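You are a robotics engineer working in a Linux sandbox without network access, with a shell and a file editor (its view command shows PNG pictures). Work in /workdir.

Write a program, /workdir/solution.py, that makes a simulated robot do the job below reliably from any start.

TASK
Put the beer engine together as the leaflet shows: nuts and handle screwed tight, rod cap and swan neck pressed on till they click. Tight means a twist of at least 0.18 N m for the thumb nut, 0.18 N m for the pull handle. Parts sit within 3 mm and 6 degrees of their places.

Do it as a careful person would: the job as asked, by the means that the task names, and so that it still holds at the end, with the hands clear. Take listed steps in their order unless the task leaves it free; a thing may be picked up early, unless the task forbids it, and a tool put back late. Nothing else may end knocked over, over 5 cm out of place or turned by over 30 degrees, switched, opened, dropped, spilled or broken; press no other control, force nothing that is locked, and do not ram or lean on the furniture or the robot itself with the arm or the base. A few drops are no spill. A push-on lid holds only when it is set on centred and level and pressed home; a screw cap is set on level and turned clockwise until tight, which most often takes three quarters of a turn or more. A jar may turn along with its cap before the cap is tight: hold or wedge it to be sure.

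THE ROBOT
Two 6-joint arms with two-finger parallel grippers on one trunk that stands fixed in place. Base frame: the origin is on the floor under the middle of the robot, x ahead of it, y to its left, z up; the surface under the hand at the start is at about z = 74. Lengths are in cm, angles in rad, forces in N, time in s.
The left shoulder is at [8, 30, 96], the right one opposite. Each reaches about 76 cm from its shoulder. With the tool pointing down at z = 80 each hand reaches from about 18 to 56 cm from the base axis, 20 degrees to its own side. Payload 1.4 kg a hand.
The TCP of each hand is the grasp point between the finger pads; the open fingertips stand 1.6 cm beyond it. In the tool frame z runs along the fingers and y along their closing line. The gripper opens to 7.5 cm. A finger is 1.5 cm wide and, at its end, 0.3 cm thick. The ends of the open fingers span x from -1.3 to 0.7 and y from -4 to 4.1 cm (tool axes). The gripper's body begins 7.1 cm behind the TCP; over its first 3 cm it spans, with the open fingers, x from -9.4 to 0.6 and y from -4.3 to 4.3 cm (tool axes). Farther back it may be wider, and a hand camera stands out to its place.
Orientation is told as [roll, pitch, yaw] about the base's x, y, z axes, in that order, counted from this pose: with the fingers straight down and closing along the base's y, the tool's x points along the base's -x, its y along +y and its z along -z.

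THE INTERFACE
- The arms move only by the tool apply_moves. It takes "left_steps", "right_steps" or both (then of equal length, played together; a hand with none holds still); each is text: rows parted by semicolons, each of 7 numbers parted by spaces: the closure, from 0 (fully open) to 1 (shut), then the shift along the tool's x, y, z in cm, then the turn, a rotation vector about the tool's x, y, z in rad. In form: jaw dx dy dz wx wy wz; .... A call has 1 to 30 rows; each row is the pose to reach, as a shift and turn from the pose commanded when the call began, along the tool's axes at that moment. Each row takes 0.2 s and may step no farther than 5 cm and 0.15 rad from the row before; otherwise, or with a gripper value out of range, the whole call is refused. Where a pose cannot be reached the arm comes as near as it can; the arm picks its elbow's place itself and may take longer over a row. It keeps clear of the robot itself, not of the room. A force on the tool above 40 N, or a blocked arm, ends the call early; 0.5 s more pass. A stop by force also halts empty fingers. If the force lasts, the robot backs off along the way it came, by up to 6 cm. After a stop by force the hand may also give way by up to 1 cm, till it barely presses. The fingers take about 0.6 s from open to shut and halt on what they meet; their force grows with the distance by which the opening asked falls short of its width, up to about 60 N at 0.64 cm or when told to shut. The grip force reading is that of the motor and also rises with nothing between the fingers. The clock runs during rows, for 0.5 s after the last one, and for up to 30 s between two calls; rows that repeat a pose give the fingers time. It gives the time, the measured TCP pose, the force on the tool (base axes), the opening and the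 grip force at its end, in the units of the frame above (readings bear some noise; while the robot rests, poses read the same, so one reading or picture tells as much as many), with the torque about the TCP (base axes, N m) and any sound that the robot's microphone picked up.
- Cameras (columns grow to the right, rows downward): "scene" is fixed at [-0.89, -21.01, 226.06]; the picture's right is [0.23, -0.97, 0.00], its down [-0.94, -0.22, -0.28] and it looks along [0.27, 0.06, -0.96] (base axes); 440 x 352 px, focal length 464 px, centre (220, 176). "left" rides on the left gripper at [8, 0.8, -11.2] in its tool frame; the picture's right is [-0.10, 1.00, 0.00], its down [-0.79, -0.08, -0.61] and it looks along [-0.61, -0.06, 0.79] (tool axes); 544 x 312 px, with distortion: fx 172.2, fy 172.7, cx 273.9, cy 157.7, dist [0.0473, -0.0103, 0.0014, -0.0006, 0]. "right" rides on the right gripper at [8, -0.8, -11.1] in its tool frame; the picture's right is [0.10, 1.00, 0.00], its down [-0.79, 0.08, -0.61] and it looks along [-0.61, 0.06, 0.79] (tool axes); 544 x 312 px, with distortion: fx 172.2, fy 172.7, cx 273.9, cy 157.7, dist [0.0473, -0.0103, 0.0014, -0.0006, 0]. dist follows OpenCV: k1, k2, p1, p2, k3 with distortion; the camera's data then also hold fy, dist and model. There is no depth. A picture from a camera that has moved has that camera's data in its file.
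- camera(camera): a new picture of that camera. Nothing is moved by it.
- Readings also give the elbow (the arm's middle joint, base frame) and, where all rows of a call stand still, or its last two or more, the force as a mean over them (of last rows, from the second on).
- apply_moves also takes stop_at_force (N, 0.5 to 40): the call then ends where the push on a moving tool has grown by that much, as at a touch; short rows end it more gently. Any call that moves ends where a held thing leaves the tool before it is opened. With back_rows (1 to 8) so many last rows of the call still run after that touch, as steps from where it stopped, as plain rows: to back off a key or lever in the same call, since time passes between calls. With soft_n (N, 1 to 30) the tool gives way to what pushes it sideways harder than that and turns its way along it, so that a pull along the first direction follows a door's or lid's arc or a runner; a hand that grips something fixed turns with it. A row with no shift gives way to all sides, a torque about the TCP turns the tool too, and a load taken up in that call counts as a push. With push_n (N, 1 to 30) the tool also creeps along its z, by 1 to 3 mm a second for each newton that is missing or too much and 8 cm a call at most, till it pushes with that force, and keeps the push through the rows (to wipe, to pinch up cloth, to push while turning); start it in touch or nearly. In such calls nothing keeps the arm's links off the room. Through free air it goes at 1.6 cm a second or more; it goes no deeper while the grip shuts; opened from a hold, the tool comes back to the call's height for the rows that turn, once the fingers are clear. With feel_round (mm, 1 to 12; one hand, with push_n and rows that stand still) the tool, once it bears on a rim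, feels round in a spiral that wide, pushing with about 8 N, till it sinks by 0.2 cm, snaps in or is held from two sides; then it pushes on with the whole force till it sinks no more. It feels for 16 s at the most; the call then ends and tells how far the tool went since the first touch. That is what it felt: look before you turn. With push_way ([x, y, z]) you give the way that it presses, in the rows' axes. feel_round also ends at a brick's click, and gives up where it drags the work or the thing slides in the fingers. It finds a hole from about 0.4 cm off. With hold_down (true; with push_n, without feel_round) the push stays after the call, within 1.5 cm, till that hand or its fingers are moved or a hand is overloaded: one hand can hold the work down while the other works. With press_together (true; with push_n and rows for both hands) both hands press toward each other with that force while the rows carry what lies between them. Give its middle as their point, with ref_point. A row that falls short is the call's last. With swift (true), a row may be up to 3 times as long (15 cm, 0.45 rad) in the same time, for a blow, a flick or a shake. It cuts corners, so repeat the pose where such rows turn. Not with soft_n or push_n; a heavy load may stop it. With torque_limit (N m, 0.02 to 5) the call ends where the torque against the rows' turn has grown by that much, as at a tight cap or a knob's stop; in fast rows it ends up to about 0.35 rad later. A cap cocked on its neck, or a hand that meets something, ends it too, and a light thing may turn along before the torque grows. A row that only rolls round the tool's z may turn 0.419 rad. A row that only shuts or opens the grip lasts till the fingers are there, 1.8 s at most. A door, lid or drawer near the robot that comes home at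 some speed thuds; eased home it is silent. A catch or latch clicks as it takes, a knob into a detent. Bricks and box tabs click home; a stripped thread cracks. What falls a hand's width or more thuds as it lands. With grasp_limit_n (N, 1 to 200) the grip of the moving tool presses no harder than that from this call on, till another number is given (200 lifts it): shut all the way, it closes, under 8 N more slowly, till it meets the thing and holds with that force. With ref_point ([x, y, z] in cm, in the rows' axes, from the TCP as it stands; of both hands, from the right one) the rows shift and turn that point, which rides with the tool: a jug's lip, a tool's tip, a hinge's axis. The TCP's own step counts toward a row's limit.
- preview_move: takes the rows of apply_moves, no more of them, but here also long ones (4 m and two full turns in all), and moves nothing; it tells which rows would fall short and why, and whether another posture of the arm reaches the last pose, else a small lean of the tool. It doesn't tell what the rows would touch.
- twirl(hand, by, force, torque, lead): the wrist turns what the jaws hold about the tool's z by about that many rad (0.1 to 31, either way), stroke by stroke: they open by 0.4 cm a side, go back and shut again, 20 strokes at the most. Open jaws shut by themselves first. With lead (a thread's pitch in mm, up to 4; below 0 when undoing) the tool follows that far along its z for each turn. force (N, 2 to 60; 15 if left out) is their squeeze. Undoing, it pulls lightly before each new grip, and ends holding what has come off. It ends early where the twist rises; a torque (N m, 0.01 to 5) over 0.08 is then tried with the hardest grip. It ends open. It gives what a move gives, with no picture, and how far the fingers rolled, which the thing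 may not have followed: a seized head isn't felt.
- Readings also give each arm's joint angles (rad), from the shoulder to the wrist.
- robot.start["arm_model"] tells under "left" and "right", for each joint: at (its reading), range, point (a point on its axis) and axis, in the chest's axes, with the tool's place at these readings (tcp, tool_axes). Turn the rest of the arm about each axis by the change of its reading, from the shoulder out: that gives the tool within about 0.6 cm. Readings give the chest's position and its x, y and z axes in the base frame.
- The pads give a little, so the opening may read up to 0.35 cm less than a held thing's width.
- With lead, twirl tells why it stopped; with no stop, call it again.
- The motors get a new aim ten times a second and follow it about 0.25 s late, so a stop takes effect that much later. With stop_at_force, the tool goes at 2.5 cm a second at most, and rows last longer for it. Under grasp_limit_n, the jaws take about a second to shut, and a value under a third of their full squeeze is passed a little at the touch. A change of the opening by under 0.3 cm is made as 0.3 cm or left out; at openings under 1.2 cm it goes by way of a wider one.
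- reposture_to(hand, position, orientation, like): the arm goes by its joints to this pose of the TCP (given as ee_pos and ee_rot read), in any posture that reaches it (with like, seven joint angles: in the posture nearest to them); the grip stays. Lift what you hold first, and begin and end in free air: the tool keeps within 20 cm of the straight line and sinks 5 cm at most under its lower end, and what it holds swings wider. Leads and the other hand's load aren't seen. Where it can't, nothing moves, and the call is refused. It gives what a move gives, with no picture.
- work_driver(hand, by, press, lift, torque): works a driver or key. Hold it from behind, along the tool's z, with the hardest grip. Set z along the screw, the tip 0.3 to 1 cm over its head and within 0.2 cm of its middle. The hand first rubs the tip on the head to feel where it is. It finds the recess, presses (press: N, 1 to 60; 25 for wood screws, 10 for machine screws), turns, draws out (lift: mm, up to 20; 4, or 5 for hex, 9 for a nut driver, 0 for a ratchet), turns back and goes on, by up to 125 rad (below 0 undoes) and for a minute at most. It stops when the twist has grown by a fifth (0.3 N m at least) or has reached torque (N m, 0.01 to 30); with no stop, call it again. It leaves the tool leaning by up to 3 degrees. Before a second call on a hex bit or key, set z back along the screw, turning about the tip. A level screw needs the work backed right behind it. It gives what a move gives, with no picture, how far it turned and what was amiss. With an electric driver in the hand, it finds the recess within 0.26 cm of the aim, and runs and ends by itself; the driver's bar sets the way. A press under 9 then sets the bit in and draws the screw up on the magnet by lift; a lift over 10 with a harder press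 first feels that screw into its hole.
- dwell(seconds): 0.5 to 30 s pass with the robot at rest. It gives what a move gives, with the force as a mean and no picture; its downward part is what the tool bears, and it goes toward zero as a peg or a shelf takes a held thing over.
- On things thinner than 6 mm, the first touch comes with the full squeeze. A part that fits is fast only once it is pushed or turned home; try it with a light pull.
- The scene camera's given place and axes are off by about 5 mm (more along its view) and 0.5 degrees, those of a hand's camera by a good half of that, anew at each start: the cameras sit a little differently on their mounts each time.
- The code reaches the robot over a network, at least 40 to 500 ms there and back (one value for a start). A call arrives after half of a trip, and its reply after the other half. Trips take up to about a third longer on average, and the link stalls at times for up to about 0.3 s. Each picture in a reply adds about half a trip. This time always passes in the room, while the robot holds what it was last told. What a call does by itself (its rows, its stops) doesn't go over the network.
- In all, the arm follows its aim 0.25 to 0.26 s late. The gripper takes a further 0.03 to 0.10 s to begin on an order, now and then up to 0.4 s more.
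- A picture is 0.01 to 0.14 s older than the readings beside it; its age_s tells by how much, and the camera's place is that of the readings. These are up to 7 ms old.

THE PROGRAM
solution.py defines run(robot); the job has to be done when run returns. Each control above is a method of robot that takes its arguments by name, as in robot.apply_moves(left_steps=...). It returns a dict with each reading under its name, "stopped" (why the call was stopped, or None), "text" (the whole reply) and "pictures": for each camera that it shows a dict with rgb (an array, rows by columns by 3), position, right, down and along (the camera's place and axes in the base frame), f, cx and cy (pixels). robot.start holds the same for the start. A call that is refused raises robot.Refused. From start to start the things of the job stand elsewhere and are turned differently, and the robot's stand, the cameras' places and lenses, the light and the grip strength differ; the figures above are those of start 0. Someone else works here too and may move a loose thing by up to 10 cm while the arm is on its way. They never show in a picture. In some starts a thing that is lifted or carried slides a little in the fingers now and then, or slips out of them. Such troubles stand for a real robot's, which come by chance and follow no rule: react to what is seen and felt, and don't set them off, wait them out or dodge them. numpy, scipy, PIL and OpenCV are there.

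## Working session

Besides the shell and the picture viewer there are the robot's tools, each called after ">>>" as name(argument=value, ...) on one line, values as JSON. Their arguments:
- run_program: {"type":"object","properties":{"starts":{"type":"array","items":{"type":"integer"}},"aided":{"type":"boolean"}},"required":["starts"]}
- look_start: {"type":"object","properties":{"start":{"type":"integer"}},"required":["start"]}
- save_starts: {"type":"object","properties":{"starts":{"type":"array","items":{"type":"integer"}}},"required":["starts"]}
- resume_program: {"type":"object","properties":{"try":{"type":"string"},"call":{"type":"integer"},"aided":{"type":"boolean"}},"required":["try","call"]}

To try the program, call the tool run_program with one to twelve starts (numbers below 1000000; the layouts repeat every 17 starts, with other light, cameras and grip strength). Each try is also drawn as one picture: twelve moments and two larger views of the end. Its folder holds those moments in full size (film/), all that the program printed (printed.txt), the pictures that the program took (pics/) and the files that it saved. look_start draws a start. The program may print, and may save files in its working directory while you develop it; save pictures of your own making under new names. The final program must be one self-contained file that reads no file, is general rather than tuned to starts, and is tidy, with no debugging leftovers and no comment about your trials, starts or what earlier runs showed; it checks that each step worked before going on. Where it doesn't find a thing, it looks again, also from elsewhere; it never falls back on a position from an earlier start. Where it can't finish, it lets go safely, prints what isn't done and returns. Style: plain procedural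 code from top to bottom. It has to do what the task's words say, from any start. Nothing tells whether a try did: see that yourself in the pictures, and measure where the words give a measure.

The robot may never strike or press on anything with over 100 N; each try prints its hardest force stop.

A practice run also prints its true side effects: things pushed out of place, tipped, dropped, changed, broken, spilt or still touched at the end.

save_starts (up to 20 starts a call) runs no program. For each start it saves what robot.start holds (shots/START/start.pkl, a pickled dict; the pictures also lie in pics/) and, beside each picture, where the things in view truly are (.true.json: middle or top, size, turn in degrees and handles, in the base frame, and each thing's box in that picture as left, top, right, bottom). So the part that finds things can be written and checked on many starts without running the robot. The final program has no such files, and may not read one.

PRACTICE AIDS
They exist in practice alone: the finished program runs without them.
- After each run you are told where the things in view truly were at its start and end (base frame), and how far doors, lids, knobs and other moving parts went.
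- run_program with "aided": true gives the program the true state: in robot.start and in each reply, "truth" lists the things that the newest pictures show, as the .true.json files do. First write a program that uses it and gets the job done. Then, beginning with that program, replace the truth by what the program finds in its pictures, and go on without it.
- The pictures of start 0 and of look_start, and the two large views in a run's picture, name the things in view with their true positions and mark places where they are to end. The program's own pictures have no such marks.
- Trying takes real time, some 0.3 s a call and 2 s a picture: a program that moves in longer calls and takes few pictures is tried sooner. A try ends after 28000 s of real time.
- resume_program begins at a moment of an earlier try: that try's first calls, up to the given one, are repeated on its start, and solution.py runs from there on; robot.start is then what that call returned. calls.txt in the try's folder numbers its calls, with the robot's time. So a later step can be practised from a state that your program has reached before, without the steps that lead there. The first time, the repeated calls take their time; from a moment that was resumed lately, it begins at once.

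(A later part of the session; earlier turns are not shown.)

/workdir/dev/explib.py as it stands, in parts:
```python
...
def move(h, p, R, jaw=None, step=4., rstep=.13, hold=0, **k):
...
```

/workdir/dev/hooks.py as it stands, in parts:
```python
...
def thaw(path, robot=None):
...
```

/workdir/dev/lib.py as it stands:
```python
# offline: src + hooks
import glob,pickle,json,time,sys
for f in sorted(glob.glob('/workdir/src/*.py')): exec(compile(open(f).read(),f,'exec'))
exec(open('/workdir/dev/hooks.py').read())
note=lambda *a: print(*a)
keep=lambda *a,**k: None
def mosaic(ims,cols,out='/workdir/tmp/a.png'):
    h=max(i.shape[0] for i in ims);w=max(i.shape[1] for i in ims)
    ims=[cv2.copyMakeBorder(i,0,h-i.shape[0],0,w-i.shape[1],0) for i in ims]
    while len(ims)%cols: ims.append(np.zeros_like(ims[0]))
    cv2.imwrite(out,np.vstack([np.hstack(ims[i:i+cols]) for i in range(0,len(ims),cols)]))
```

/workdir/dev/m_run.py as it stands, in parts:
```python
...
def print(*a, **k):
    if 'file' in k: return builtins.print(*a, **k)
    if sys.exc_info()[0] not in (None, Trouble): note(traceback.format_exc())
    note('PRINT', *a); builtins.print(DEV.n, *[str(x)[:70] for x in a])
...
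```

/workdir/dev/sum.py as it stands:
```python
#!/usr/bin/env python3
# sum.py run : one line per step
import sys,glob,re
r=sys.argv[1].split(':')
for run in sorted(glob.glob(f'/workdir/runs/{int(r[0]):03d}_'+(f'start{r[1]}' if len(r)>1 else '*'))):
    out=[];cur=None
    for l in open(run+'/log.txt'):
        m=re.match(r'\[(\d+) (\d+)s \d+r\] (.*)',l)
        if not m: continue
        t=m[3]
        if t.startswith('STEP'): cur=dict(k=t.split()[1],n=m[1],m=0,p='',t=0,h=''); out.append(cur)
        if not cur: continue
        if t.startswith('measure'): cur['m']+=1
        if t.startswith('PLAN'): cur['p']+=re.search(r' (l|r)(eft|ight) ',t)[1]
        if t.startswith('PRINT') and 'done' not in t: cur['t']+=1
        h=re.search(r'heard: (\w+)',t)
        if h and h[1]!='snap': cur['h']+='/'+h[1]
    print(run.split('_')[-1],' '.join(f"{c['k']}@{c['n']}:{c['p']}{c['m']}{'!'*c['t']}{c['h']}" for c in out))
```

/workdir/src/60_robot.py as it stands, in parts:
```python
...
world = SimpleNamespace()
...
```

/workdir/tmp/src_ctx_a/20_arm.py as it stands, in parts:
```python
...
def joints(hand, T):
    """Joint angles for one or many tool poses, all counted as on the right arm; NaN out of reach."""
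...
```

>>> run_program(starts=[17,19,20,21,24,26,27,28,29,31,32,33], aided=true)

```text
start 17: the program ran to its end; ended at 1949 s after 1301 calls; force stops 0; side effects: none; picture: runs/047_start17/film.png
truly, at the start (base frame, cm): inlet poppet middle [52.8, 7.1, 75.3], turned 36.0 degrees; sealing ring middle [60.5, -37.6, 77.0], turned -125.0 degrees; pump cylinder middle [66.9, 21.0, 77.7], turned -22.0 degrees; piston middle [32.1, 18.8, 80.0], turned -102.0 degrees; cylinder head middle [29.5, -37.7, 75.3], turned -100.0 degrees; gland bush middle [55.7, 41.4, 75.1], turned 25.0 degrees; rocker arm middle [29.8, -51.0, 76.6], turned -107.0 degrees; pivot pin middle [55.0, -43.5, 76.8], turned -125.0 degrees; drip catcher middle [31.3, -2.8, 75.0], turned 122.0 degrees; pump clip middle [38.4, -53.3, 78.2], turned 77.0 degrees; thumb nut middle [40.7, 1.4, 74.8], turned -141.0 degrees; thumb nut middle [45.9, -5.9, 74.8], turned 58.0 degrees; rod cap middle [25.0, -20.3, 74.9], turned -51.0 degrees; swan neck middle [52.5, 17.8, 82.6], turned -96.0 degrees; pull handle middle [54.2, -50.3, 85.5], turned -125.0 degrees; parts block middle [48.8, 21.3, 75.0], turned -96.0 degrees
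truly, at the end (base frame, cm): sealing ring middle [57.1, -12.5, 76.4], turned 132.0 degrees; pump cylinder middle [57.0, -12.5, 80.4], turned -13.0 degrees; piston middle [57.1, -12.5, 83.8], turned 147.0 degrees; cylinder head middle [57.1, -11.1, 85.0], turned -90.0 degrees; gland bush middle [57.0, -12.5, 85.5], turned 19.0 degrees; rocker arm middle [57.1, -17.1, 90.2], turned -91.0 degrees; pivot pin middle [56.2, -20.9, 88.8], turned -92.0 degrees; drip catcher middle [57.0, -1.3, 77.2], turned 91.0 degrees; pump clip middle [56.3, -20.9, 94.2], turned -92.0 degrees; thumb nut middle [52.7, -12.5, 86.2], turned -97.0 degrees; thumb nut middle [61.3, -12.5, 86.2], turned 25.0 degrees; rod cap middle [57.1, -12.5, 89.6], turned -156.0 degrees; swan neck middle [56.9, -4.9, 93.0], turned -86.0 degrees; pull handle middle [57.0, -20.9, 100.7], turned -60.0 degrees; parts block middle [48.7, 21.2, 75.0], turned -96.0 degrees; peg board middle [56.9, -43.0, 75.7], turned -125.0 degrees
150 pump cylinder: the pump cylinder is not where it was
846 pivot pin: the pivot pin does not find its way in
944 pivot pin: the pivot pin does not find its way in
976 pivot pin: no clear way for the left arm
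1299 done

start 19: the program ran to its end; ended at 1341 s after 802 calls; force stops 0; side effects: be neck is still touched; picture: runs/047_start19/film.png
truly, at the start (base frame, cm): inlet poppet middle [35.3, 35.7, 75.3], turned -104.0 degrees; sealing ring middle [46.5, -4.2, 77.0], turned -91.0 degrees; pump cylinder middle [57.1, 50.0, 77.7], turned 124.0 degrees; piston middle [28.1, 18.6, 80.0], turned -89.0 degrees; cylinder head middle [28.9, 8.2, 75.3], turned -66.0 degrees; gland bush middle [24.4, 63.4, 75.1], turned 73.0 degrees; rocker arm middle [59.0, -29.2, 76.6], turned 9.0 degrees; pivot pin middle [45.1, -12.1, 76.8], turned -91.0 degrees; drip catcher middle [24.1, 28.5, 75.0], turned -86.0 degrees; pump clip middle [39.8, -29.3, 78.2], turned -47.0 degrees; thumb nut middle [57.7, 1.7, 74.8], turned -66.0 degrees; thumb nut middle [39.7, 22.7, 74.8], turned 19.0 degrees; rod cap middle [30.6, 28.7, 74.9], turned -167.0 degrees; swan neck middle [45.5, 46.6, 82.6], turned -88.0 degrees; pull handle middle [48.2, -18.2, 85.5], turned -91.0 degrees; peg board middle [46.4, -10.7, 75.7], turned -91.0 degrees
truly, at the end (base frame, cm): piston middle [52.0, 17.5, 83.8], turned -9.0 degrees; cylinder head middle [52.1, 19.0, 85.0], turned -90.0 degrees; gland bush middle [52.0, 17.5, 85.5], turned -62.0 degrees; rocker arm middle [52.0, 12.8, 90.2], turned -90.0 degrees; pivot pin middle [51.3, 8.9, 88.8], turned -90.0 degrees; drip catcher middle [52.0, 28.6, 77.2], turned -90.0 degrees; pump clip middle [39.8, -29.3, 78.2], turned -47.0 degrees; thumb nut middle [47.7, 17.5, 86.2], turned -75.0 degrees; thumb nut middle [56.3, 17.5, 86.2], turned 22.0 degrees; rod cap middle [52.0, 17.5, 89.6], turned -68.0 degrees; swan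 neck middle [28.6, 42.1, 106.1], turned -121.0 degrees; pull handle middle [48.2, -18.2, 85.5], turned -91.0 degrees; parts block middle [41.2, 49.5, 75.0], turned -89.0 degrees
734 drip catcher: no clear way for the left arm
735 drip catcher: no clear way for the left arm
799 swan neck: no view of the swan neck from the side
801 swan neck: no view of the swan neck from the side
801 swan neck: the swan neck cannot be put down
801 swan neck: the swan neck cannot be put down
801 swan neck: the swan neck cannot be put down
801 swan neck: the swan neck cannot be put down
801 swan neck: the swan neck cannot be put down
801 swan neck: the swan neck cannot be put down
801 swan neck: the swan neck cannot be put down
801 STOP the swan neck could not be fitted
801 clearing the hands: the swan neck cannot be put down

start 20: the program ran to its end; ended at 2675 s after 1285 calls; force stops 1, the hardest at 43 N; side effects: none; picture: runs/047_start20/film.png
truly, at the start (base frame, cm): inlet poppet middle [66.4, 46.5, 75.3], turned 8.0 degrees; sealing ring middle [52.7, -18.8, 77.0], turned -66.0 degrees; pump cylinder middle [34.0, 31.7, 77.7], turned 52.0 degrees; piston middle [45.1, 13.5, 80.0], turned 145.0 degrees; cylinder head middle [37.6, -9.8, 75.3], turned 20.0 degrees; gland bush middle [43.7, 21.8, 75.1], turned 47.0 degrees; rocker arm middle [30.9, -25.8, 76.6], turned -76.0 degrees; pivot pin middle [54.8, -26.6, 76.8], turned -66.0 degrees; drip catcher middle [35.7, 48.8, 75.0], turned 172.0 degrees; pump clip middle [39.8, -35.5, 78.2], turned -48.0 degrees; thumb nut middle [46.7, 6.0, 74.8], turned 71.0 degrees; thumb nut middle [51.5, -1.8, 74.8], turned 35.0 degrees; rod cap middle [31.2, 10.2, 74.9], turned 39.0 degrees; swan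 neck middle [57.2, 35.9, 82.6], turned -90.0 degrees; pull handle middle [60.2, -30.9, 85.5], turned -66.0 degrees; parts block middle [53.2, 38.9, 75.0], turned -90.0 degrees
truly, at the end (base frame, cm): sealing ring middle [62.0, 7.5, 76.4], turned -58.0 degrees; pump cylinder middle [62.1, 7.5, 80.4], turned 101.0 degrees; piston middle [62.1, 7.4, 83.8], turned -169.0 degrees; cylinder head middle [62.0, 8.9, 85.0], turned -90.0 degrees; gland bush middle [62.1, 7.4, 85.5], turned 93.0 degrees; rocker arm middle [62.1, 2.7, 90.2], turned -91.0 degrees; pivot pin middle [61.2, -1.0, 88.8], turned -86.0 degrees; drip catcher middle [61.9, 18.7, 77.2], turned 90.0 degrees; pump clip middle [61.3, -1.0, 94.2], turned -92.0 degrees; thumb nut middle [57.7, 7.5, 86.2], turned 71.0 degrees; thumb nut middle [66.3, 7.5, 86.2], turned 159.0 degrees; rod cap middle [62.1, 7.4, 89.6], turned 152.0 degrees; swan neck middle [62.0, 15.1, 93.0], turned -89.0 degrees; pull handle middle [62.0, -1.0, 100.7], turned -64.0 degrees; parts block middle [53.2, 38.9, 75.0], turned -90.0 degrees
781 pivot pin: the right arm stopped in row 1 (right hand): the force on t
1048 pump clip: no clear way for the left arm
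1049 pump clip: no clear way for the left arm
1075 pump clip: no clear way for the right arm
1076 pump clip: no clear way for the right arm
1258 pull handle: the pull handle is not on its seat
1283 done

start 21: the program ran to its end; ended at 1611 s after 916 calls; force stops 0; side effects: be rocker is still touched; picture: runs/047_start21/film.png
truly, at the start (base frame, cm): inlet poppet middle [66.2, 22.6, 75.3], turned -44.0 degrees; sealing ring middle [50.0, -20.0, 77.0], turned -90.0 degrees; pump cylinder middle [28.6, 51.4, 77.7], turned -72.0 degrees; piston middle [38.1, 26.1, 80.0], turned 116.0 degrees; cylinder head middle [32.8, -25.1, 75.3], turned 166.0 degrees; gland bush middle [43.8, 10.1, 75.1], turned 112.0 degrees; rocker arm middle [45.0, -47.7, 76.6], turned 151.0 degrees; pivot pin middle [48.8, -28.0, 76.8], turned -90.0 degrees; drip catcher middle [32.0, 15.9, 75.0], turned -155.0 degrees; pump clip middle [63.1, -27.4, 78.2], turned -146.0 degrees; thumb nut middle [37.5, 2.7, 74.8], turned -31.0 degrees; thumb nut middle [39.4, -6.5, 74.8], turned -7.0 degrees; rod cap middle [46.3, -12.0, 74.9], turned 35.0 degrees; swan neck middle [58.9, 40.4, 82.6], turned -71.0 degrees; pull handle middle [52.0, -34.0, 85.5], turned -90.0 degrees; peg board middle [50.0, -26.5, 75.7], turned -90.0 degrees
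truly, at the end (base frame, cm): sealing ring middle [57.0, 2.5, 76.4], turned -94.0 degrees; pump cylinder middle [57.0, 2.5, 80.4], turned -84.0 degrees; piston middle [57.1, 2.5, 83.9], turned 44.0 degrees; cylinder head middle [57.1, 4.0, 85.0], turned -90.0 degrees; gland bush middle [57.1, 2.4, 85.5], turned 164.0 degrees; rocker arm middle [57.3, -3.8, 93.6], turned -90.0 degrees; pivot pin middle [48.8, -28.0, 76.8], turned -90.0 degrees; drip catcher middle [32.0, 15.9, 75.0], turned -155.0 degrees; pump clip middle [63.1, -27.4, 78.2], turned -146.0 degrees; thumb nut middle [61.3, 2.5, 86.2], turned 75.0 degrees; thumb nut middle [52.7, 2.5, 86.2], turned -42.0 degrees; rod cap middle [46.3, -12.0, 74.9], turned 35.0 degrees; swan neck middle [58.9, 40.4, 82.6], turned -71.0 degrees; pull handle middle [52.0, -34.0, 85.5], turned -90.0 degrees; peg board middle [50.0, -26.5, 75.7], turned -90.0 degrees; parts block middle [54.2, 42.0, 75.0], turned -71.0 degrees
  r = _umath_linalg.det(a, signature=signature)
913 rocker arm: SVD did not converge
913 rocker arm: SVD did not converge
914 rocker arm: SVD did not converge
914 rocker arm: SVD did not converge
914 rocker arm: SVD did not converge
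914 rocker arm: SVD did not converge
914 rocker arm: SVD did not converge
914 rocker arm: SVD did not converge
914 rocker arm: SVD did not converge
914 STOP the rocker arm could not be fitted
914 clearing the hands: SVD did not converge

start 24: the program ran to its end; ended at 2589 s after 1445 calls; force stops 0; side effects: none; picture: runs/047_start24/film.png
truly, at the start (base frame, cm): inlet poppet middle [37.8, 40.2, 75.3], turned -104.0 degrees; sealing ring middle [48.2, -24.5, 77.0], turned -95.0 degrees; pump cylinder middle [35.3, 23.3, 77.7], turned 136.0 degrees; piston middle [45.3, 15.7, 80.0], turned -88.0 degrees; cylinder head middle [32.5, -9.8, 75.3], turned 156.0 degrees; gland bush middle [44.4, 48.8, 75.1], turned 139.0 degrees; rocker arm middle [65.4, -22.9, 76.6], turned -81.0 degrees; pivot pin middle [46.3, -32.3, 76.8], turned -95.0 degrees; drip catcher middle [29.1, 9.4, 75.0], turned -64.0 degrees; pump clip middle [34.9, -53.5, 78.2], turned 164.0 degrees; thumb nut middle [46.4, 3.2, 74.8], turned -93.0 degrees; thumb nut middle [28.3, -24.7, 74.8], turned -75.0 degrees; rod cap middle [42.2, -1.5, 74.9], turned -59.0 degrees; swan neck middle [55.0, 29.9, 82.6], turned -92.0 degrees; pull handle middle [49.0, -38.6, 85.5], turned -95.0 degrees; parts block middle [51.1, 33.1, 75.0], turned -92.0 degrees
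truly, at the end (base frame, cm): sealing ring middle [57.0, -2.5, 76.4], turned -119.0 degrees; pump cylinder middle [57.1, -2.5, 80.4], turned -73.0 degrees; piston middle [57.1, -2.5, 83.8], turned -138.0 degrees; cylinder head middle [57.0, -1.0, 85.0], turned -90.0 degrees; gland bush middle [57.1, -2.5, 85.5], turned 20.0 degrees; rocker arm middle [57.1, -7.1, 90.2], turned -91.0 degrees; pivot pin middle [56.0, -10.9, 88.8], turned -90.0 degrees; drip catcher middle [57.1, 8.6, 77.2], turned -90.0 degrees; pump clip middle [56.3, -10.9, 94.2], turned -92.0 degrees; thumb nut middle [61.3, -2.5, 86.2], turned -77.0 degrees; thumb nut middle [52.7, -2.5, 86.2], turned -72.0 degrees; rod cap middle [57.1, -2.5, 89.6], turned -139.0 degrees; swan neck middle [56.8, 5.2, 93.0], turned -87.0 degrees; pull handle middle [57.0, -10.9, 100.7], turned -87.0 degrees; peg board middle [47.7, -30.9, 75.7], turned -94.0 degrees; parts block middle [50.9, 33.2, 75.0], turned -93.0 degrees
88 sealing ring: no clear way for the right arm
89 sealing ring: no clear way for the right arm
116 sealing ring: the left arm stopped in row 11 (left hand): the held thi
242 pump cylinder: the right arm stopped in row 5 (right hand): the held t
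495 thumb nut: the thumb nut does not find its way in
569 thumb nut: the thumb nut is not on its thread
919 thumb nut: the thumb nut does not get tight
1443 done

start 26: the program ran to its end; ended at 3333 s after 1633 calls; force stops 6, the hardest at 55 N; side effects: none; picture: runs/047_start26/film.png
truly, at the start (base frame, cm): inlet poppet middle [41.8, 34.7, 75.3], turned 56.0 degrees; sealing ring middle [54.5, -23.8, 77.0], turned -109.0 degrees; pump cylinder middle [45.7, 47.1, 77.7], turned -100.0 degrees; piston middle [35.9, 24.6, 80.0], turned -174.0 degrees; cylinder head middle [34.4, -21.4, 75.3], turned 64.0 degrees; gland bush middle [52.2, 8.4, 75.1], turned -81.0 degrees; rocker arm middle [32.6, -36.9, 76.6], turned 105.0 degrees; pivot pin middle [50.8, -31.0, 76.8], turned -109.0 degrees; drip catcher middle [44.6, 11.4, 75.0], turned 104.0 degrees; pump clip middle [61.0, -53.8, 78.2], turned -145.0 degrees; thumb nut middle [75.2, -20.8, 74.8], turned -41.0 degrees; thumb nut middle [47.8, -10.6, 74.8], turned -122.0 degrees; rod cap middle [39.2, 1.9, 74.9], turned -37.0 degrees; swan neck middle [63.2, 30.1, 82.6], turned -85.0 degrees; pull handle middle [51.9, -37.7, 85.5], turned -109.0 degrees; parts block middle [59.0, 32.8, 75.0], turned -85.0 degrees
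truly, at the end (base frame, cm): sealing ring middle [62.0, -2.4, 76.4], turned -162.0 degrees; pump cylinder middle [62.0, -2.5, 80.4], turned 173.0 degrees; piston middle [62.0, -2.5, 83.8], turned 97.0 degrees; cylinder head middle [62.0, -1.1, 85.0], turned -90.0 degrees; gland bush middle [62.0, -2.5, 85.7], turned -96.0 degrees; rocker arm middle [62.1, -7.2, 90.2], turned -91.0 degrees; pivot pin middle [61.3, -10.9, 88.8], turned -90.0 degrees; drip catcher middle [62.0, 8.7, 77.2], turned 90.0 degrees; pump clip middle [61.3, -10.9, 94.2], turned -91.0 degrees; thumb nut middle [57.7, -2.5, 86.2], turned -64.0 degrees; thumb nut middle [66.3, -2.5, 86.2], turned -135.0 degrees; rod cap middle [62.0, -2.5, 89.6], turned -125.0 degrees; swan neck middle [61.9, 5.1, 93.0], turned -88.0 degrees; pull handle middle [62.0, -10.9, 100.7], turned -36.0 degrees; peg board middle [52.5, -29.9, 75.7], turned -109.0 degrees
831 rocker arm: the right arm stopped in row 6 (right hand): the held thin
1098 drip catcher: the left arm stopped in row 1 (left hand): the force on 
1205 drip catcher: the left arm stopped in row 4 (left hand): the force on 
1315 drip catcher: the left arm stopped in row 3 (left hand): the force on 
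1317 drip catcher: the drip catcher sits badly in the hand
1320 drip catcher: the left arm stopped in row 2 (left hand): the force on 
1324 drip catcher: the left arm stopped in row 1 (left hand): the force on 
1327 drip catcher: the left arm stopped in row 1 (left hand): the force on 
1352 drip catcher: the left arm stopped in row 3 (left hand): the held thin
1631 done

start 27: the program ran to its end; ended at 1916 s after 1156 calls; force stops 0; side effects: none; picture: runs/047_start27/film.png
truly, at the start (base frame, cm): inlet poppet middle [32.8, 37.0, 75.3], turned -163.0 degrees; sealing ring middle [50.1, -18.8, 77.0], turned -89.0 degrees; pump cylinder middle [50.3, 55.2, 77.7], turned 121.0 degrees; piston middle [29.2, 50.8, 80.0], turned -133.0 degrees; cylinder head middle [40.0, -0.2, 75.3], turned 104.0 degrees; gland bush middle [40.7, 20.2, 75.1], turned -178.0 degrees; rocker arm middle [76.8, -21.1, 76.6], turned 105.0 degrees; pivot pin middle [49.0, -26.8, 76.8], turned -89.0 degrees; drip catcher middle [29.0, 20.1, 75.0], turned 92.0 degrees; pump clip middle [31.0, -40.0, 78.2], turned -123.0 degrees; thumb nut middle [31.8, -17.5, 74.8], turned 23.0 degrees; thumb nut middle [44.9, -9.8, 74.8], turned 87.0 degrees; rod cap middle [32.7, -22.9, 74.9], turned 39.0 degrees; swan neck middle [49.9, 32.0, 82.6], turned -106.0 degrees; pull handle middle [52.3, -32.8, 85.5], turned -89.0 degrees; parts block middle [46.9, 36.0, 75.0], turned -106.0 degrees
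truly, at the end (base frame, cm): sealing ring middle [57.0, 2.5, 76.4], turned -91.0 degrees; pump cylinder middle [57.0, 2.4, 80.4], turned 100.0 degrees; piston middle [57.1, 2.5, 83.8], turned 79.0 degrees; cylinder head middle [57.0, 3.9, 85.0], turned -90.0 degrees; gland bush middle [57.1, 2.5, 85.7], turned -96.0 degrees; rocker arm middle [57.1, -2.2, 90.2], turned -91.0 degrees; pivot pin middle [56.3, -6.0, 88.8], turned -89.0 degrees; drip catcher middle [57.0, 13.8, 77.2], turned -89.0 degrees; pump clip middle [56.3, -6.0, 94.2], turned -91.0 degrees; thumb nut middle [52.7, 2.5, 86.2], turned 92.0 degrees; thumb nut middle [61.3, 2.5, 86.2], turned -170.0 degrees; rod cap middle [57.1, 2.5, 89.6], turned 91.0 degrees; swan neck middle [57.0, 10.2, 93.0], turned -89.0 degrees; pull handle middle [57.0, -5.9, 100.7], turned -83.0 degrees; parts block middle [46.9, 36.0, 75.0], turned -107.0 degrees; peg board middle [50.2, -25.3, 75.7], turned -89.0 degrees
313 thumb nut: the thumb nut is not where it was
421 thumb nut: the thumb nut is not on its thread
1154 done

start 28: the program ran to its end; ended at 2163 s after 1140 calls; force stops 0; side effects: none; picture: runs/047_start28/film.png
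truly, at the start (base frame, cm): inlet poppet middle [47.4, 39.9, 75.2], turned 163.0 degrees; sealing ring middle [49.6, -36.9, 77.0], turned -89.0 degrees; pump cylinder middle [35.6, 37.9, 77.7], turned -57.0 degrees; piston middle [45.1, 7.2, 80.0], turned 28.0 degrees; cylinder head middle [34.4, -29.7, 75.3], turned -85.0 degrees; gland bush middle [25.3, 3.8, 75.1], turned 131.0 degrees; rocker arm middle [30.2, -44.6, 76.6], turned -140.0 degrees; pivot pin middle [48.5, -44.9, 76.8], turned -89.0 degrees; drip catcher middle [34.1, -2.0, 75.0], turned -122.0 degrees; pump clip middle [75.8, -43.3, 78.2], turned -34.0 degrees; thumb nut middle [36.1, 15.5, 74.8], turned 95.0 degrees; thumb nut middle [27.2, -11.1, 74.8], turned -122.0 degrees; rod cap middle [36.4, 7.9, 74.9], turned -144.0 degrees; swan neck middle [53.0, 22.7, 82.6], turned -95.0 degrees; pull handle middle [51.8, -50.9, 85.5], turned -89.0 degrees; parts block middle [49.3, 26.1, 75.0], turned -95.0 degrees
truly, at the end (base frame, cm): sealing ring middle [57.1, -12.5, 76.4], turned 153.0 degrees; pump cylinder middle [57.1, -12.5, 80.4], turned -43.0 degrees; piston middle [57.1, -12.5, 83.8], turned 13.0 degrees; cylinder head middle [57.1, -11.1, 85.0], turned -90.0 degrees; gland bush middle [57.1, -12.5, 85.5], turned 15.0 degrees; rocker arm middle [57.1, -17.2, 90.2], turned -91.0 degrees; pivot pin middle [56.3, -21.0, 88.8], turned -90.0 degrees; drip catcher middle [57.0, -1.2, 77.2], turned -90.0 degrees; pump clip middle [56.3, -20.9, 94.2], turned -91.0 degrees; thumb nut middle [52.7, -12.5, 86.2], turned 49.0 degrees; thumb nut middle [61.3, -12.5, 86.2], turned 168.0 degrees; rod cap middle [57.1, -12.5, 89.6], turned -177.0 degrees; swan neck middle [56.8, -4.9, 93.0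], turned -84.0 degrees; pull handle middle [57.0, -20.9, 100.7], turned -18.0 degrees; peg board middle [49.8, -43.4, 75.7], turned -89.0 degrees; parts block middle [49.2, 26.1, 75.0], turned -95.0 degrees
94 sealing ring: the right arm stopped in row 5 (right hand): the held th
733 rocker arm: the right arm stopped in row 9 (right hand): the held thin
1138 done

start 29: the program ran to its end; ended at 1772 s after 1108 calls; force stops 0; side effects: be neck is still touched; picture: runs/047_start29/film.png
truly, at the start (base frame, cm): inlet poppet middle [27.7, 35.8, 75.3], turned -110.0 degrees; sealing ring middle [47.4, -25.2, 77.0], turned -92.0 degrees; pump cylinder middle [62.8, 24.8, 77.7], turned -123.0 degrees; piston middle [42.2, 20.7, 80.0], turned 71.0 degrees; cylinder head middle [31.6, -28.8, 75.3], turned -38.0 degrees; gland bush middle [32.9, 39.7, 75.1], turned -125.0 degrees; rocker arm middle [45.9, -49.7, 76.6], turned -178.0 degrees; pivot pin middle [45.9, -33.2, 76.8], turned -92.0 degrees; drip catcher middle [26.9, 15.9, 75.0], turned -70.0 degrees; pump clip middle [48.8, -13.9, 78.2], turned -142.0 degrees; thumb nut middle [45.7, 9.8, 74.8], turned 81.0 degrees; thumb nut middle [58.2, -20.2, 74.8], turned 101.0 degrees; rod cap middle [34.7, 32.3, 74.9], turned -96.0 degrees; swan neck middle [52.5, 33.0, 82.6], turned -90.0 degrees; pull handle middle [48.9, -39.3, 85.5], turned -92.0 degrees; peg board middle [47.2, -31.7, 75.7], turned -92.0 degrees
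truly, at the end (base frame, cm): sealing ring middle [57.0, -2.5, 76.4], turned -103.0 degrees; pump cylinder middle [57.1, -2.5, 80.4], turned -167.0 degrees; piston middle [57.1, -2.5, 83.8], turned 13.0 degrees; cylinder head middle [57.1, -1.0, 85.0], turned -90.0 degrees; gland bush middle [57.1, -2.5, 85.5], turned 14.0 degrees; rocker arm middle [57.1, -7.2, 90.2], turned -90.0 degrees; pivot pin middle [56.2, -10.9, 88.8], turned -90.0 degrees; drip catcher middle [57.0, 8.7, 77.2], turned -89.0 degrees; pump clip middle [48.8, -13.9, 78.2], turned -142.0 degrees; thumb nut middle [61.3, -2.5, 86.2], turned 39.0 degrees; thumb nut middle [52.7, -2.5, 86.2], turned 156.0 degrees; rod cap middle [57.1, -2.5, 89.6], turned -100.0 degrees; swan neck middle [27.1, 43.0, 104.9], turned -74.0 degrees; pull handle middle [48.9, -39.3, 85.5], turned -92.0 degrees; parts block middle [48.5, 36.0, 75.0], turned -90.0 degrees; peg board middle [47.2, -31.7, 75.7], turned -92.0 degrees
357 thumb nut: the thumb nut is not on its thread
375 thumb nut: the thumb nut is not on its thread
614 gland bush: the left arm stopped in row 4 (left hand): the held thing 
892 drip catcher: the hand shut to 0.0 cm on the drip catcher
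1070 swan neck: the swan neck does not click
1105 swan neck: the swan neck does not click
1106 swan neck: the swan neck cannot be put down
1106 swan neck: the swan neck cannot be put down
1106 swan neck: the swan neck cannot be put down
1106 swan neck: the swan neck cannot be put down
1106 swan neck: the swan neck cannot be put down
1106 swan neck: the swan neck cannot be put down
1106 swan neck: the swan neck cannot be put down
1106 STOP the swan neck could not be fitted
1106 clearing the hands: the swan neck cannot be put down

start 31: the program ran to its end; ended at 3605 s after 2205 calls; force stops 0; side effects: none; picture: runs/047_start31/film.png
truly, at the start (base frame, cm): inlet poppet middle [39.7, 56.8, 75.3], turned -155.0 degrees; sealing ring middle [55.0, -15.0, 77.0], turned -90.0 degrees; pump cylinder middle [41.0, 24.8, 77.7], turned -67.0 degrees; piston middle [50.3, 8.4, 80.0], turned -162.0 degrees; cylinder head middle [37.0, -16.3, 75.3], turned -76.0 degrees; gland bush middle [38.2, 44.9, 75.1], turned 177.0 degrees; rocker arm middle [37.8, -32.7, 76.6], turned 179.0 degrees; pivot pin middle [53.8, -23.0, 76.8], turned -90.0 degrees; drip catcher middle [35.9, 35.5, 75.0], turned -127.0 degrees; pump clip middle [75.4, -33.7, 78.2], turned -42.0 degrees; thumb nut middle [35.0, 15.2, 74.8], turned -8.0 degrees; thumb nut middle [42.6, 14.9, 74.8], turned 56.0 degrees; rod cap middle [33.7, 7.3, 74.9], turned -64.0 degrees; swan neck middle [69.8, 43.5, 82.6], turned -78.0 degrees; pull handle middle [57.0, -29.0, 85.5], turned -90.0 degrees
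truly, at the end (base frame, cm): sealing ring middle [62.1, 7.5, 76.4], turned -89.0 degrees; pump cylinder middle [62.0, 7.5, 80.4], turned -12.0 degrees; piston middle [62.1, 7.4, 83.8], turned -113.0 degrees; cylinder head middle [62.1, 8.9, 85.0], turned -90.0 degrees; gland bush middle [62.1, 7.4, 85.5], turned 175.0 degrees; rocker arm middle [62.1, 2.7, 90.2], turned -90.0 degrees; pivot pin middle [61.3, -1.0, 88.8], turned -90.0 degrees; drip catcher middle [61.9, 18.7, 77.2], turned -90.0 degrees; pump clip middle [75.4, -33.7, 78.2], turned -42.0 degrees; thumb nut middle [66.3, 7.5, 86.2], turned 15.0 degrees; thumb nut middle [57.7, 7.5, 86.2], turned 67.0 degrees; rod cap middle [62.1, 7.4, 89.6], turned 47.0 degrees; swan neck middle [62.0, 15.2, 93.0], turned -89.0 degrees; pull handle middle [57.0, -29.0, 85.5], turned -90.0 degrees
140 pump cylinder: the pump cylinder is not where it was
183 pump cylinder: the pump cylinder is not where it was
821 thumb nut: the thumb nut does not get tight
976 thumb nut: the thumb nut does not get tight
1130 thumb nut: the thumb nut does not get tight
1295 thumb nut: the thumb nut does not get tight
1455 gland bush: the gland bush is not where it was
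1697 pivot pin: the pivot pin is not where it was
1791 drip catcher: the left arm stopped in row 4 (left hand): the held thin
1915 pump clip: no grip brings the pump clip to its place
1953 pump clip: no grip brings the pump clip to its place
1990 pump clip: no grip brings the pump clip to its place
2027 pump clip: no grip brings the pump clip to its place
2064 pump clip: no grip brings the pump clip to its place
2093 pump clip: no grip brings the pump clip to its place
2130 pump clip: no grip brings the pump clip to its place
2167 pump clip: no grip brings the pump clip to its place
2204 pump clip: no grip brings the pump clip to its place
2204 STOP the pump clip could not be fitted

start 32: the program ran to its end; ended at 2641 s after 1475 calls; force stops 0; side effects: be clip on the floor; picture: runs/047_start32/film.png
truly, at the start (base frame, cm): inlet poppet middle [35.0, 6.4, 75.3], turned 11.0 degrees; sealing ring middle [58.1, -39.7, 77.0], turned -89.0 degrees; pump cylinder middle [39.7, 35.0, 77.7], turned -160.0 degrees; piston middle [51.4, -13.8, 80.0], turned 10.0 degrees; cylinder head middle [36.4, -26.2, 75.3], turned -7.0 degrees; gland bush middle [65.6, 18.2, 75.1], turned -39.0 degrees; rocker arm middle [41.5, -41.6, 76.6], turned 50.0 degrees; pivot pin middle [57.1, -47.7, 76.8], turned -89.0 degrees; drip catcher middle [45.5, 2.8, 75.0], turned -173.0 degrees; pump clip middle [43.1, -61.9, 78.2], turned -67.0 degrees; thumb nut middle [31.6, -7.7, 74.8], turned 116.0 degrees; thumb nut middle [52.4, -6.8, 74.8], turned 3.0 degrees; rod cap middle [43.7, -14.4, 74.9], turned 158.0 degrees; swan neck middle [57.8, 17.7, 82.6], turned -86.0 degrees; pull handle middle [60.4, -53.7, 85.5], turned -89.0 degrees; parts block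 middle [53.6, 20.5, 75.0], turned -86.0 degrees
truly, at the end (base frame, cm): sealing ring middle [62.0, -12.5, 76.4], turned 6.0 degrees; pump cylinder middle [62.0, -12.5, 80.4], turned -147.0 degrees; piston middle [62.1, -12.5, 83.8], turned 36.0 degrees; cylinder head middle [62.0, -11.0, 85.0], turned -90.0 degrees; gland bush middle [62.1, -12.5, 85.5], turned -35.0 degrees; rocker arm middle [62.1, -17.2, 90.2], turned -91.0 degrees; pivot pin middle [61.3, -20.9, 88.8], turned -90.0 degrees; drip catcher middle [62.0, -1.3, 77.2], turned 90.0 degrees; pump clip middle [27.3, 10.2, 2.3], turned 108.0 degrees; thumb nut middle [57.7, -12.5, 86.2], turned 9.0 degrees; thumb nut middle [66.3, -12.5, 86.2], turned 54.0 degrees; rod cap middle [62.1, -12.5, 89.6], turned -114.0 degrees; swan neck middle [61.5, -4.9, 93.0], turned -80.0 degrees; pull handle middle [62.0, -20.9, 100.7], turned -16.0 degrees; peg board middle [57.1, -48.6, 75.7], turned -98.0 degrees
88 sealing ring: no clear way for the right arm
89 sealing ring: no clear way for the right arm
112 sealing ring: no clear way for the right arm
113 sealing ring: no clear way for the right arm
153 sealing ring: no clear way for the left arm
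154 sealing ring: no clear way for the left arm
256 inlet poppet: the left arm cannot reach
259 inlet poppet: no clear way for the left arm
301 inlet poppet: no view of the inlet poppet from the side
303 inlet poppet: no view of the inlet poppet from the side
330 inlet poppet: no view of the inlet poppet from the side
332 inlet poppet: no view of the inlet poppet from the side
388 pump cylinder: the pump cylinder is not where it was
886 gland bush: no clear way for the left arm
1168 drip catcher: no clear way for the left arm
1169 drip catcher: no clear way for the left arm
1195 drip catcher: no clear way for the left arm
1196 drip catcher: no clear way for the left arm
1362 pull handle: the pull handle is not where it was
1473 done

start 33: the program ran to its end; ended at 2726 s after 1518 calls; force stops 0; side effects: none; picture: runs/047_start33/film.png
truly, at the start (base frame, cm): inlet poppet middle [54.3, 43.8, 75.3], turned 41.0 degrees; sealing ring middle [60.3, -38.0, 77.0], turned -98.0 degrees; pump cylinder middle [37.7, 20.8, 77.7], turned 8.0 degrees; piston middle [49.4, -8.2, 80.0], turned -15.0 degrees; cylinder head middle [38.3, -24.5, 75.3], turned 70.0 degrees; gland bush middle [32.9, 11.7, 75.1], turned -1.0 degrees; rocker arm middle [32.9, -53.8, 76.6], turned 99.0 degrees; pivot pin middle [58.0, -45.7, 76.8], turned -98.0 degrees; drip catcher middle [37.8, -5.2, 75.0], turned 114.0 degrees; pump clip middle [41.7, -54.5, 78.2], turned 73.0 degrees; thumb nut middle [52.9, -27.4, 74.8], turned 152.0 degrees; thumb nut middle [33.1, -42.6, 74.8], turned -104.0 degrees; rod cap middle [48.3, -17.6, 74.9], turned -97.0 degrees; swan neck middle [55.3, 15.8, 82.6], turned -96.0 degrees; pull handle middle [60.2, -52.1, 85.5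], turned -98.0 degrees; parts block middle [51.7, 19.3, 75.0], turned -96.0 degrees
truly, at the end (base frame, cm): sealing ring middle [62.0, -12.6, 76.4], turned -177.0 degrees; pump cylinder middle [62.1, -12.6, 80.4], turned -179.0 degrees; piston middle [62.1, -12.5, 83.8], turned -166.0 degrees; cylinder head middle [62.1, -11.0, 85.0], turned -90.0 degrees; gland bush middle [62.1, -12.5, 85.5], turned -71.0 degrees; rocker arm middle [62.0, -17.1, 90.2], turned -91.0 degrees; pivot pin middle [61.3, -20.9, 88.8], turned -90.0 degrees; drip catcher middle [62.0, -1.3, 77.2], turned 90.0 degrees; pump clip middle [61.3, -20.9, 94.2], turned -91.0 degrees; thumb nut middle [66.3, -12.5, 86.2], turned 154.0 degrees; thumb nut middle [57.7, -12.5, 86.2], turned -125.0 degrees; rod cap middle [62.1, -12.5, 89.6], turned -83.0 degrees; swan neck middle [62.0, -4.8, 93.0], turned -88.0 degrees; pull handle middle [62.0, -20.9, 100.7], turned -12.0 degrees; parts block middle [51.2, 19.0, 75.0], turned -99.0 degrees
256 piston: the right arm stopped in row 1 (right hand): the arm was block
328 piston: the right arm stopped in row 2 (right hand): the arm was block
349 piston: the piston is not where it was
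1217 pull handle: the right arm stopped in row 4 (right hand): the held thi
1399 pull handle: the pull handle does not find its way in
1516 done
```

```bash
cd /workdir; sort -n -k2 tmp/mem.txt | tail -1; python3 dev/sum.py 47; cat dev/lg.py | head -30; grep -A12 -m1 Traceback runs/047_start21/log.txt | cut -c1-150 | grep -v '\^'
```

```text
22:51:01 3230 756 23.26 25 306900
start17 0@79:r3 1@110:l4 2@148:ll6! 3@246:r5 4@292:r8 5@346:r4 6@430:r5 7@590:l10 8@650:r6 9@694:r4 10@727:rrll51!!! 11@1058:l6 12@1104:r5 13@1141:r11 14@1205:r6
start19 0@71:l3 1@102:l4 2@136:l6 3@179:l5 4@224:l8 5@278:l9 6@367:l5 7@531:l10 8@587:rr6 9@651:l4 10@684:l4 11@723:ll5!! 12@787:l0!!!!!!!!!!!
start20 0@71:l4 1@106:l5 2@146:l5 3@184:l5 4@230:r8 5@282:l5 6@364:l13 7@598:l11 8@676:rr6 9@736:l5 10@773:rrr14! 11@917:l4 12@955:l11 13@1022:rlrl6!!!! 14@1131:r5!
start21 0@72:l4 1@106:l5 2@147:l6 3@192:r7 4@263:l9 5@320:l4 6@406:l12 7@820:l14 8@895:r1!!!!!!!!!!!
start24 0@78:rll5!!! 1@189:l5 2@229:rl6! 3@323:r6 4@374:l10 5@437:rr17!! 6@627:l5! 7@990:l11 8@1049:r16 9@1139:r6 10@1178:r5 11@1219:l5 12@1260:l7 13@1314:r9 14@1370:r5
start26 0@85:r3 1@117:l5 2@154:l5 3@191:r5 4@244:rl8 5@315:r5 6@419:r6 7@726:r14 8@804:rrrr5! 9@928:r6 10@968:r5 11@1010:llll60!!!!!!!! 12@1432:l7 13@1484:rr8 14@1554:r6
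start27 0@79:l3 1@112:l6 2@155:l5 3@193:l6 4@242:rl7 5@309:ll5!! 6@457:l6 7@670:lr12 8@769:rl8 9@843:l6 10@886:r7 11@936:l5 12@977:l6 13@1023:r10 14@1082:r4
start28 0@82:rr3! 1@162:ll4 2@217:l4 3@256:r7 4@331:r8 5@385:r5 6@472:r5 7@646:r11 8@707:rrrr6!/thud 9@832:r5 10@871:r5 11@915:l5 12@956:r7 13@1002:rr7 14@1066:r5
start29 0@64:l5 1@125:l4 2@159:l6 3@201:r6 4@250:r8 5@304:r4!! 6@430:r5 7@602:lll12! 8@753:r6 9@796:l6 10@836:r6 11@883:ll18! 12@1022:l11!!!!!!!!!!!
start31 0@70:l3 1@101:l4 2@138:lrl6!! 3@271:l5 4@320:rl10 5@395:l4 6@471:l5!!!! 7@1451:ll15! 8@1587:l7 9@1647:l7 10@1693:rr5! 11@1780:ll5! 12@1869:l6 13@1915:0!!!!!!!!!!
start32 0@78:rrrllr3!!!!!! 1@218:llrrl11!!!!!! 2@383:rl6! 3@466:r6 4@517:r9 5@574:r6 6@659:r5 7@883:llr11! 8@1001:rr6 9@1061:r6 10@1104:r7 11@1157:lll6!!!! 12@1258:r6 13@1309:r8 14@1358:rr5!/thud
start33 0@64:r3 1@94:l4 2@130:r5 3@171:rll20!!! 4@481:rr7 5@550:r4 6@634:r5 7@802:r12 8@868:rr6 9@929:r5 10@966:r15 11@1051:l6 12@1096:r7 13@1147:rr8 14@1216:rr40!!
#!/usr/bin/env python3
# lg.py run[:start] [from] [to] [all] : compact log
import sys,glob,re
r=sys.argv[1].split(':'); a=int(sys.argv[2]) if len(sys.argv)>2 else 0; b=int(sys.argv[3]) if len(sys.argv)>3 else 1e9; al=len(sys.argv)>4
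for run in sorted(glob.glob(f'/workdir/runs/{int(r[0]):03d}_'+(f'start{r[1]}' if len(r)>1 else '*'))):
  print('==',run.split('/')[-1])
  for l in open(run+'/log.txt'):
    m=re.match(r'\[(\d+) (\d+)s \d+r\] (.*)',l)
    if not m:
        if l.strip() and not l.startswith('  '): print(l.rstrip()[:150])
        continue
    n=int(m[1]); t=m[3]
    if not a<=n<=b or t.startswith('engine seen') and 'None' not in t or t.startswith('Traceback'): continue
    if t.startswith('  .') and not al and not re.search(r'w [\d.]+ +\S',t): continue
    t=re.sub(r' yaw -?[\d.]+ \(est -?\d+\)','',t); t=re.sub(r' x \[[^\]]*\]','',t); t=re.sub(r'\] \[[\d ]+\]',']',t)
    t=re.sub(r' +',' ',t).replace('[ ','[').replace(' ]',']').replace(' 0.',' .').replace('[0.','[.').replace('-0.','-.').replace('est-true','e-t').replace('true tilt','tt').replace('scores','sc')
    t=re.sub(r'^measure [a-z ]+','m ',t); t=re.sub(r'^(sight|load) [a-z ]+score',r'\1',t)
    print(n,t[:230])
[913 1607s 2882r] Traceback (most recent call last):
  File "solution.py", line 2321, in carry_out
    insert(part, step, part.move)
  File "solution.py", line 2585, in insert
    keep(f'brought {k}', k=k, part=part); gap = _insert(part, step, move); note('SEATED', part.name, round(gap, 2), eng(part.T)); return gap
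  File "solution.py", line 1966, in insert
    gap = enter(part, step, move, step.entries[0])
  File "solution.py", line 1947, in enter
    line_up(step, move, entry + 0.3)
  File "solution.py", line 1913, in line_up
```

```bash
cd /workdir && grep -A32 -m1 Traceback runs/047_start21/log.txt | cut -c1-130 | grep -v '\^' | tail -11; python3 dev/lg.py 47:21 895 913 | cut -c1-170 | head -12; cat > tmp/t1.py <<'E'
exec(open('/workdir/dev/lib.py').read())
d=thaw(glob.glob('/workdir/runs/047_start21/ck/*brought_8.pkl')[0]); part=d['part']
err=lambda T: np.abs(T[:3,:3]@T[:3,:3].T-np.eye(3)).max()
print([(err(a.stand),err(a.read),err(a.aim),err(a.told),err(a.mount),a.stand[3]) for a in world.arms], err(part.T), err(part.in_hand))
a=part.move.arm; print(joints(a.side,a.read), joints(a.side,a.aim), a.offsets)
E
python3 tmp/t1.py
```

```text
  File "scipy/spatial/transform/_rotation.pyx", line 1159, in scipy.spatial.transform._rotation.Rotation.from_matrix
    u, s, vh = gufunc(a, signature=signature)
    raise LinAlgError("SVD did not converge")
numpy.linalg.LinAlgError: SVD did not converge

[913 1607s 2882r] PRINT rocker arm: SVD did not converge
[913 1607s 2882r] Traceback (most recent call last):
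  File "solution.py", line 2316, in carry_out
    recover(part, step)
== 047_start21
895 CHECK gland bush [-.01 .05 10.41] z[-.2 .] yaw0.0 sc [.47 .32] e-t [.07 .26 .] tt 0 z [84.4, 86.6]
895 STEP 8 rocker arm (408, 159)
895 PLAN rocker arm right score .87 final True width 4.3 tilt 30 az -0 G [-. -.66 2.95]
897 sight .42 [287] stand [.29 .1 -.07] e-t [-.36 .04 -.09] tt 0 z [74.0, 79.1]
899 sight .37 [285] stand [.28 .1 -.08] e-t [-.35 .04 -.09] tt 0 z [74.0, 79.1]
901 sight .35 [281] stand [.25 .11 -.08] e-t [-.34 .04 -.09] tt 0 z [74.0, 79.1]
906 load .47 [259] e-t [-.34 -. .04] tt 0 z [76.3, 81.5]
910 load .44 [260] e-t [.24 .33 .23] tt 1 z [90.9, 96.2]
912 INHAND rocker arm [-.22 .02 .] [.4 -2.4 .6]
912 m [8.43 .04 17.13] z[-.5 -1.7] yaw-.5 sc [.48 .46 .46 .37] e-t [-.08 .16 .06] tt 1 z [90.9, 96.2] 
numpy.linalg.LinAlgError: SVD did not converge
[(np.float64(7.771561172376096e-16), np.float64(6.661338147750939e-16), np.float64(6.661338147750939e-16), np.float64(3.3306690738754696e-16), np.float64(5.551115123125783e-16), array([0., 0., 0., 1.])), (np.float64(4.440892098500626e-16), np.float64(6.661338147750939e-16), np.float64(2.220446049250313e-16), np.float64(1.2212453270876722e-15), np.float64(1.1102230246251565e-15), array([0., 0., 0., 1.]))] 1.3322676295501878e-15 1.5543122344752192e-15
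[ 0.5   0.98  0.55  1.11 -0.24  0.46] [ 0.5   0.92  0.66  1.05 -0.24  0.45] [-0.01  0.01  0.01  0.03  0.01 -0.03]
```

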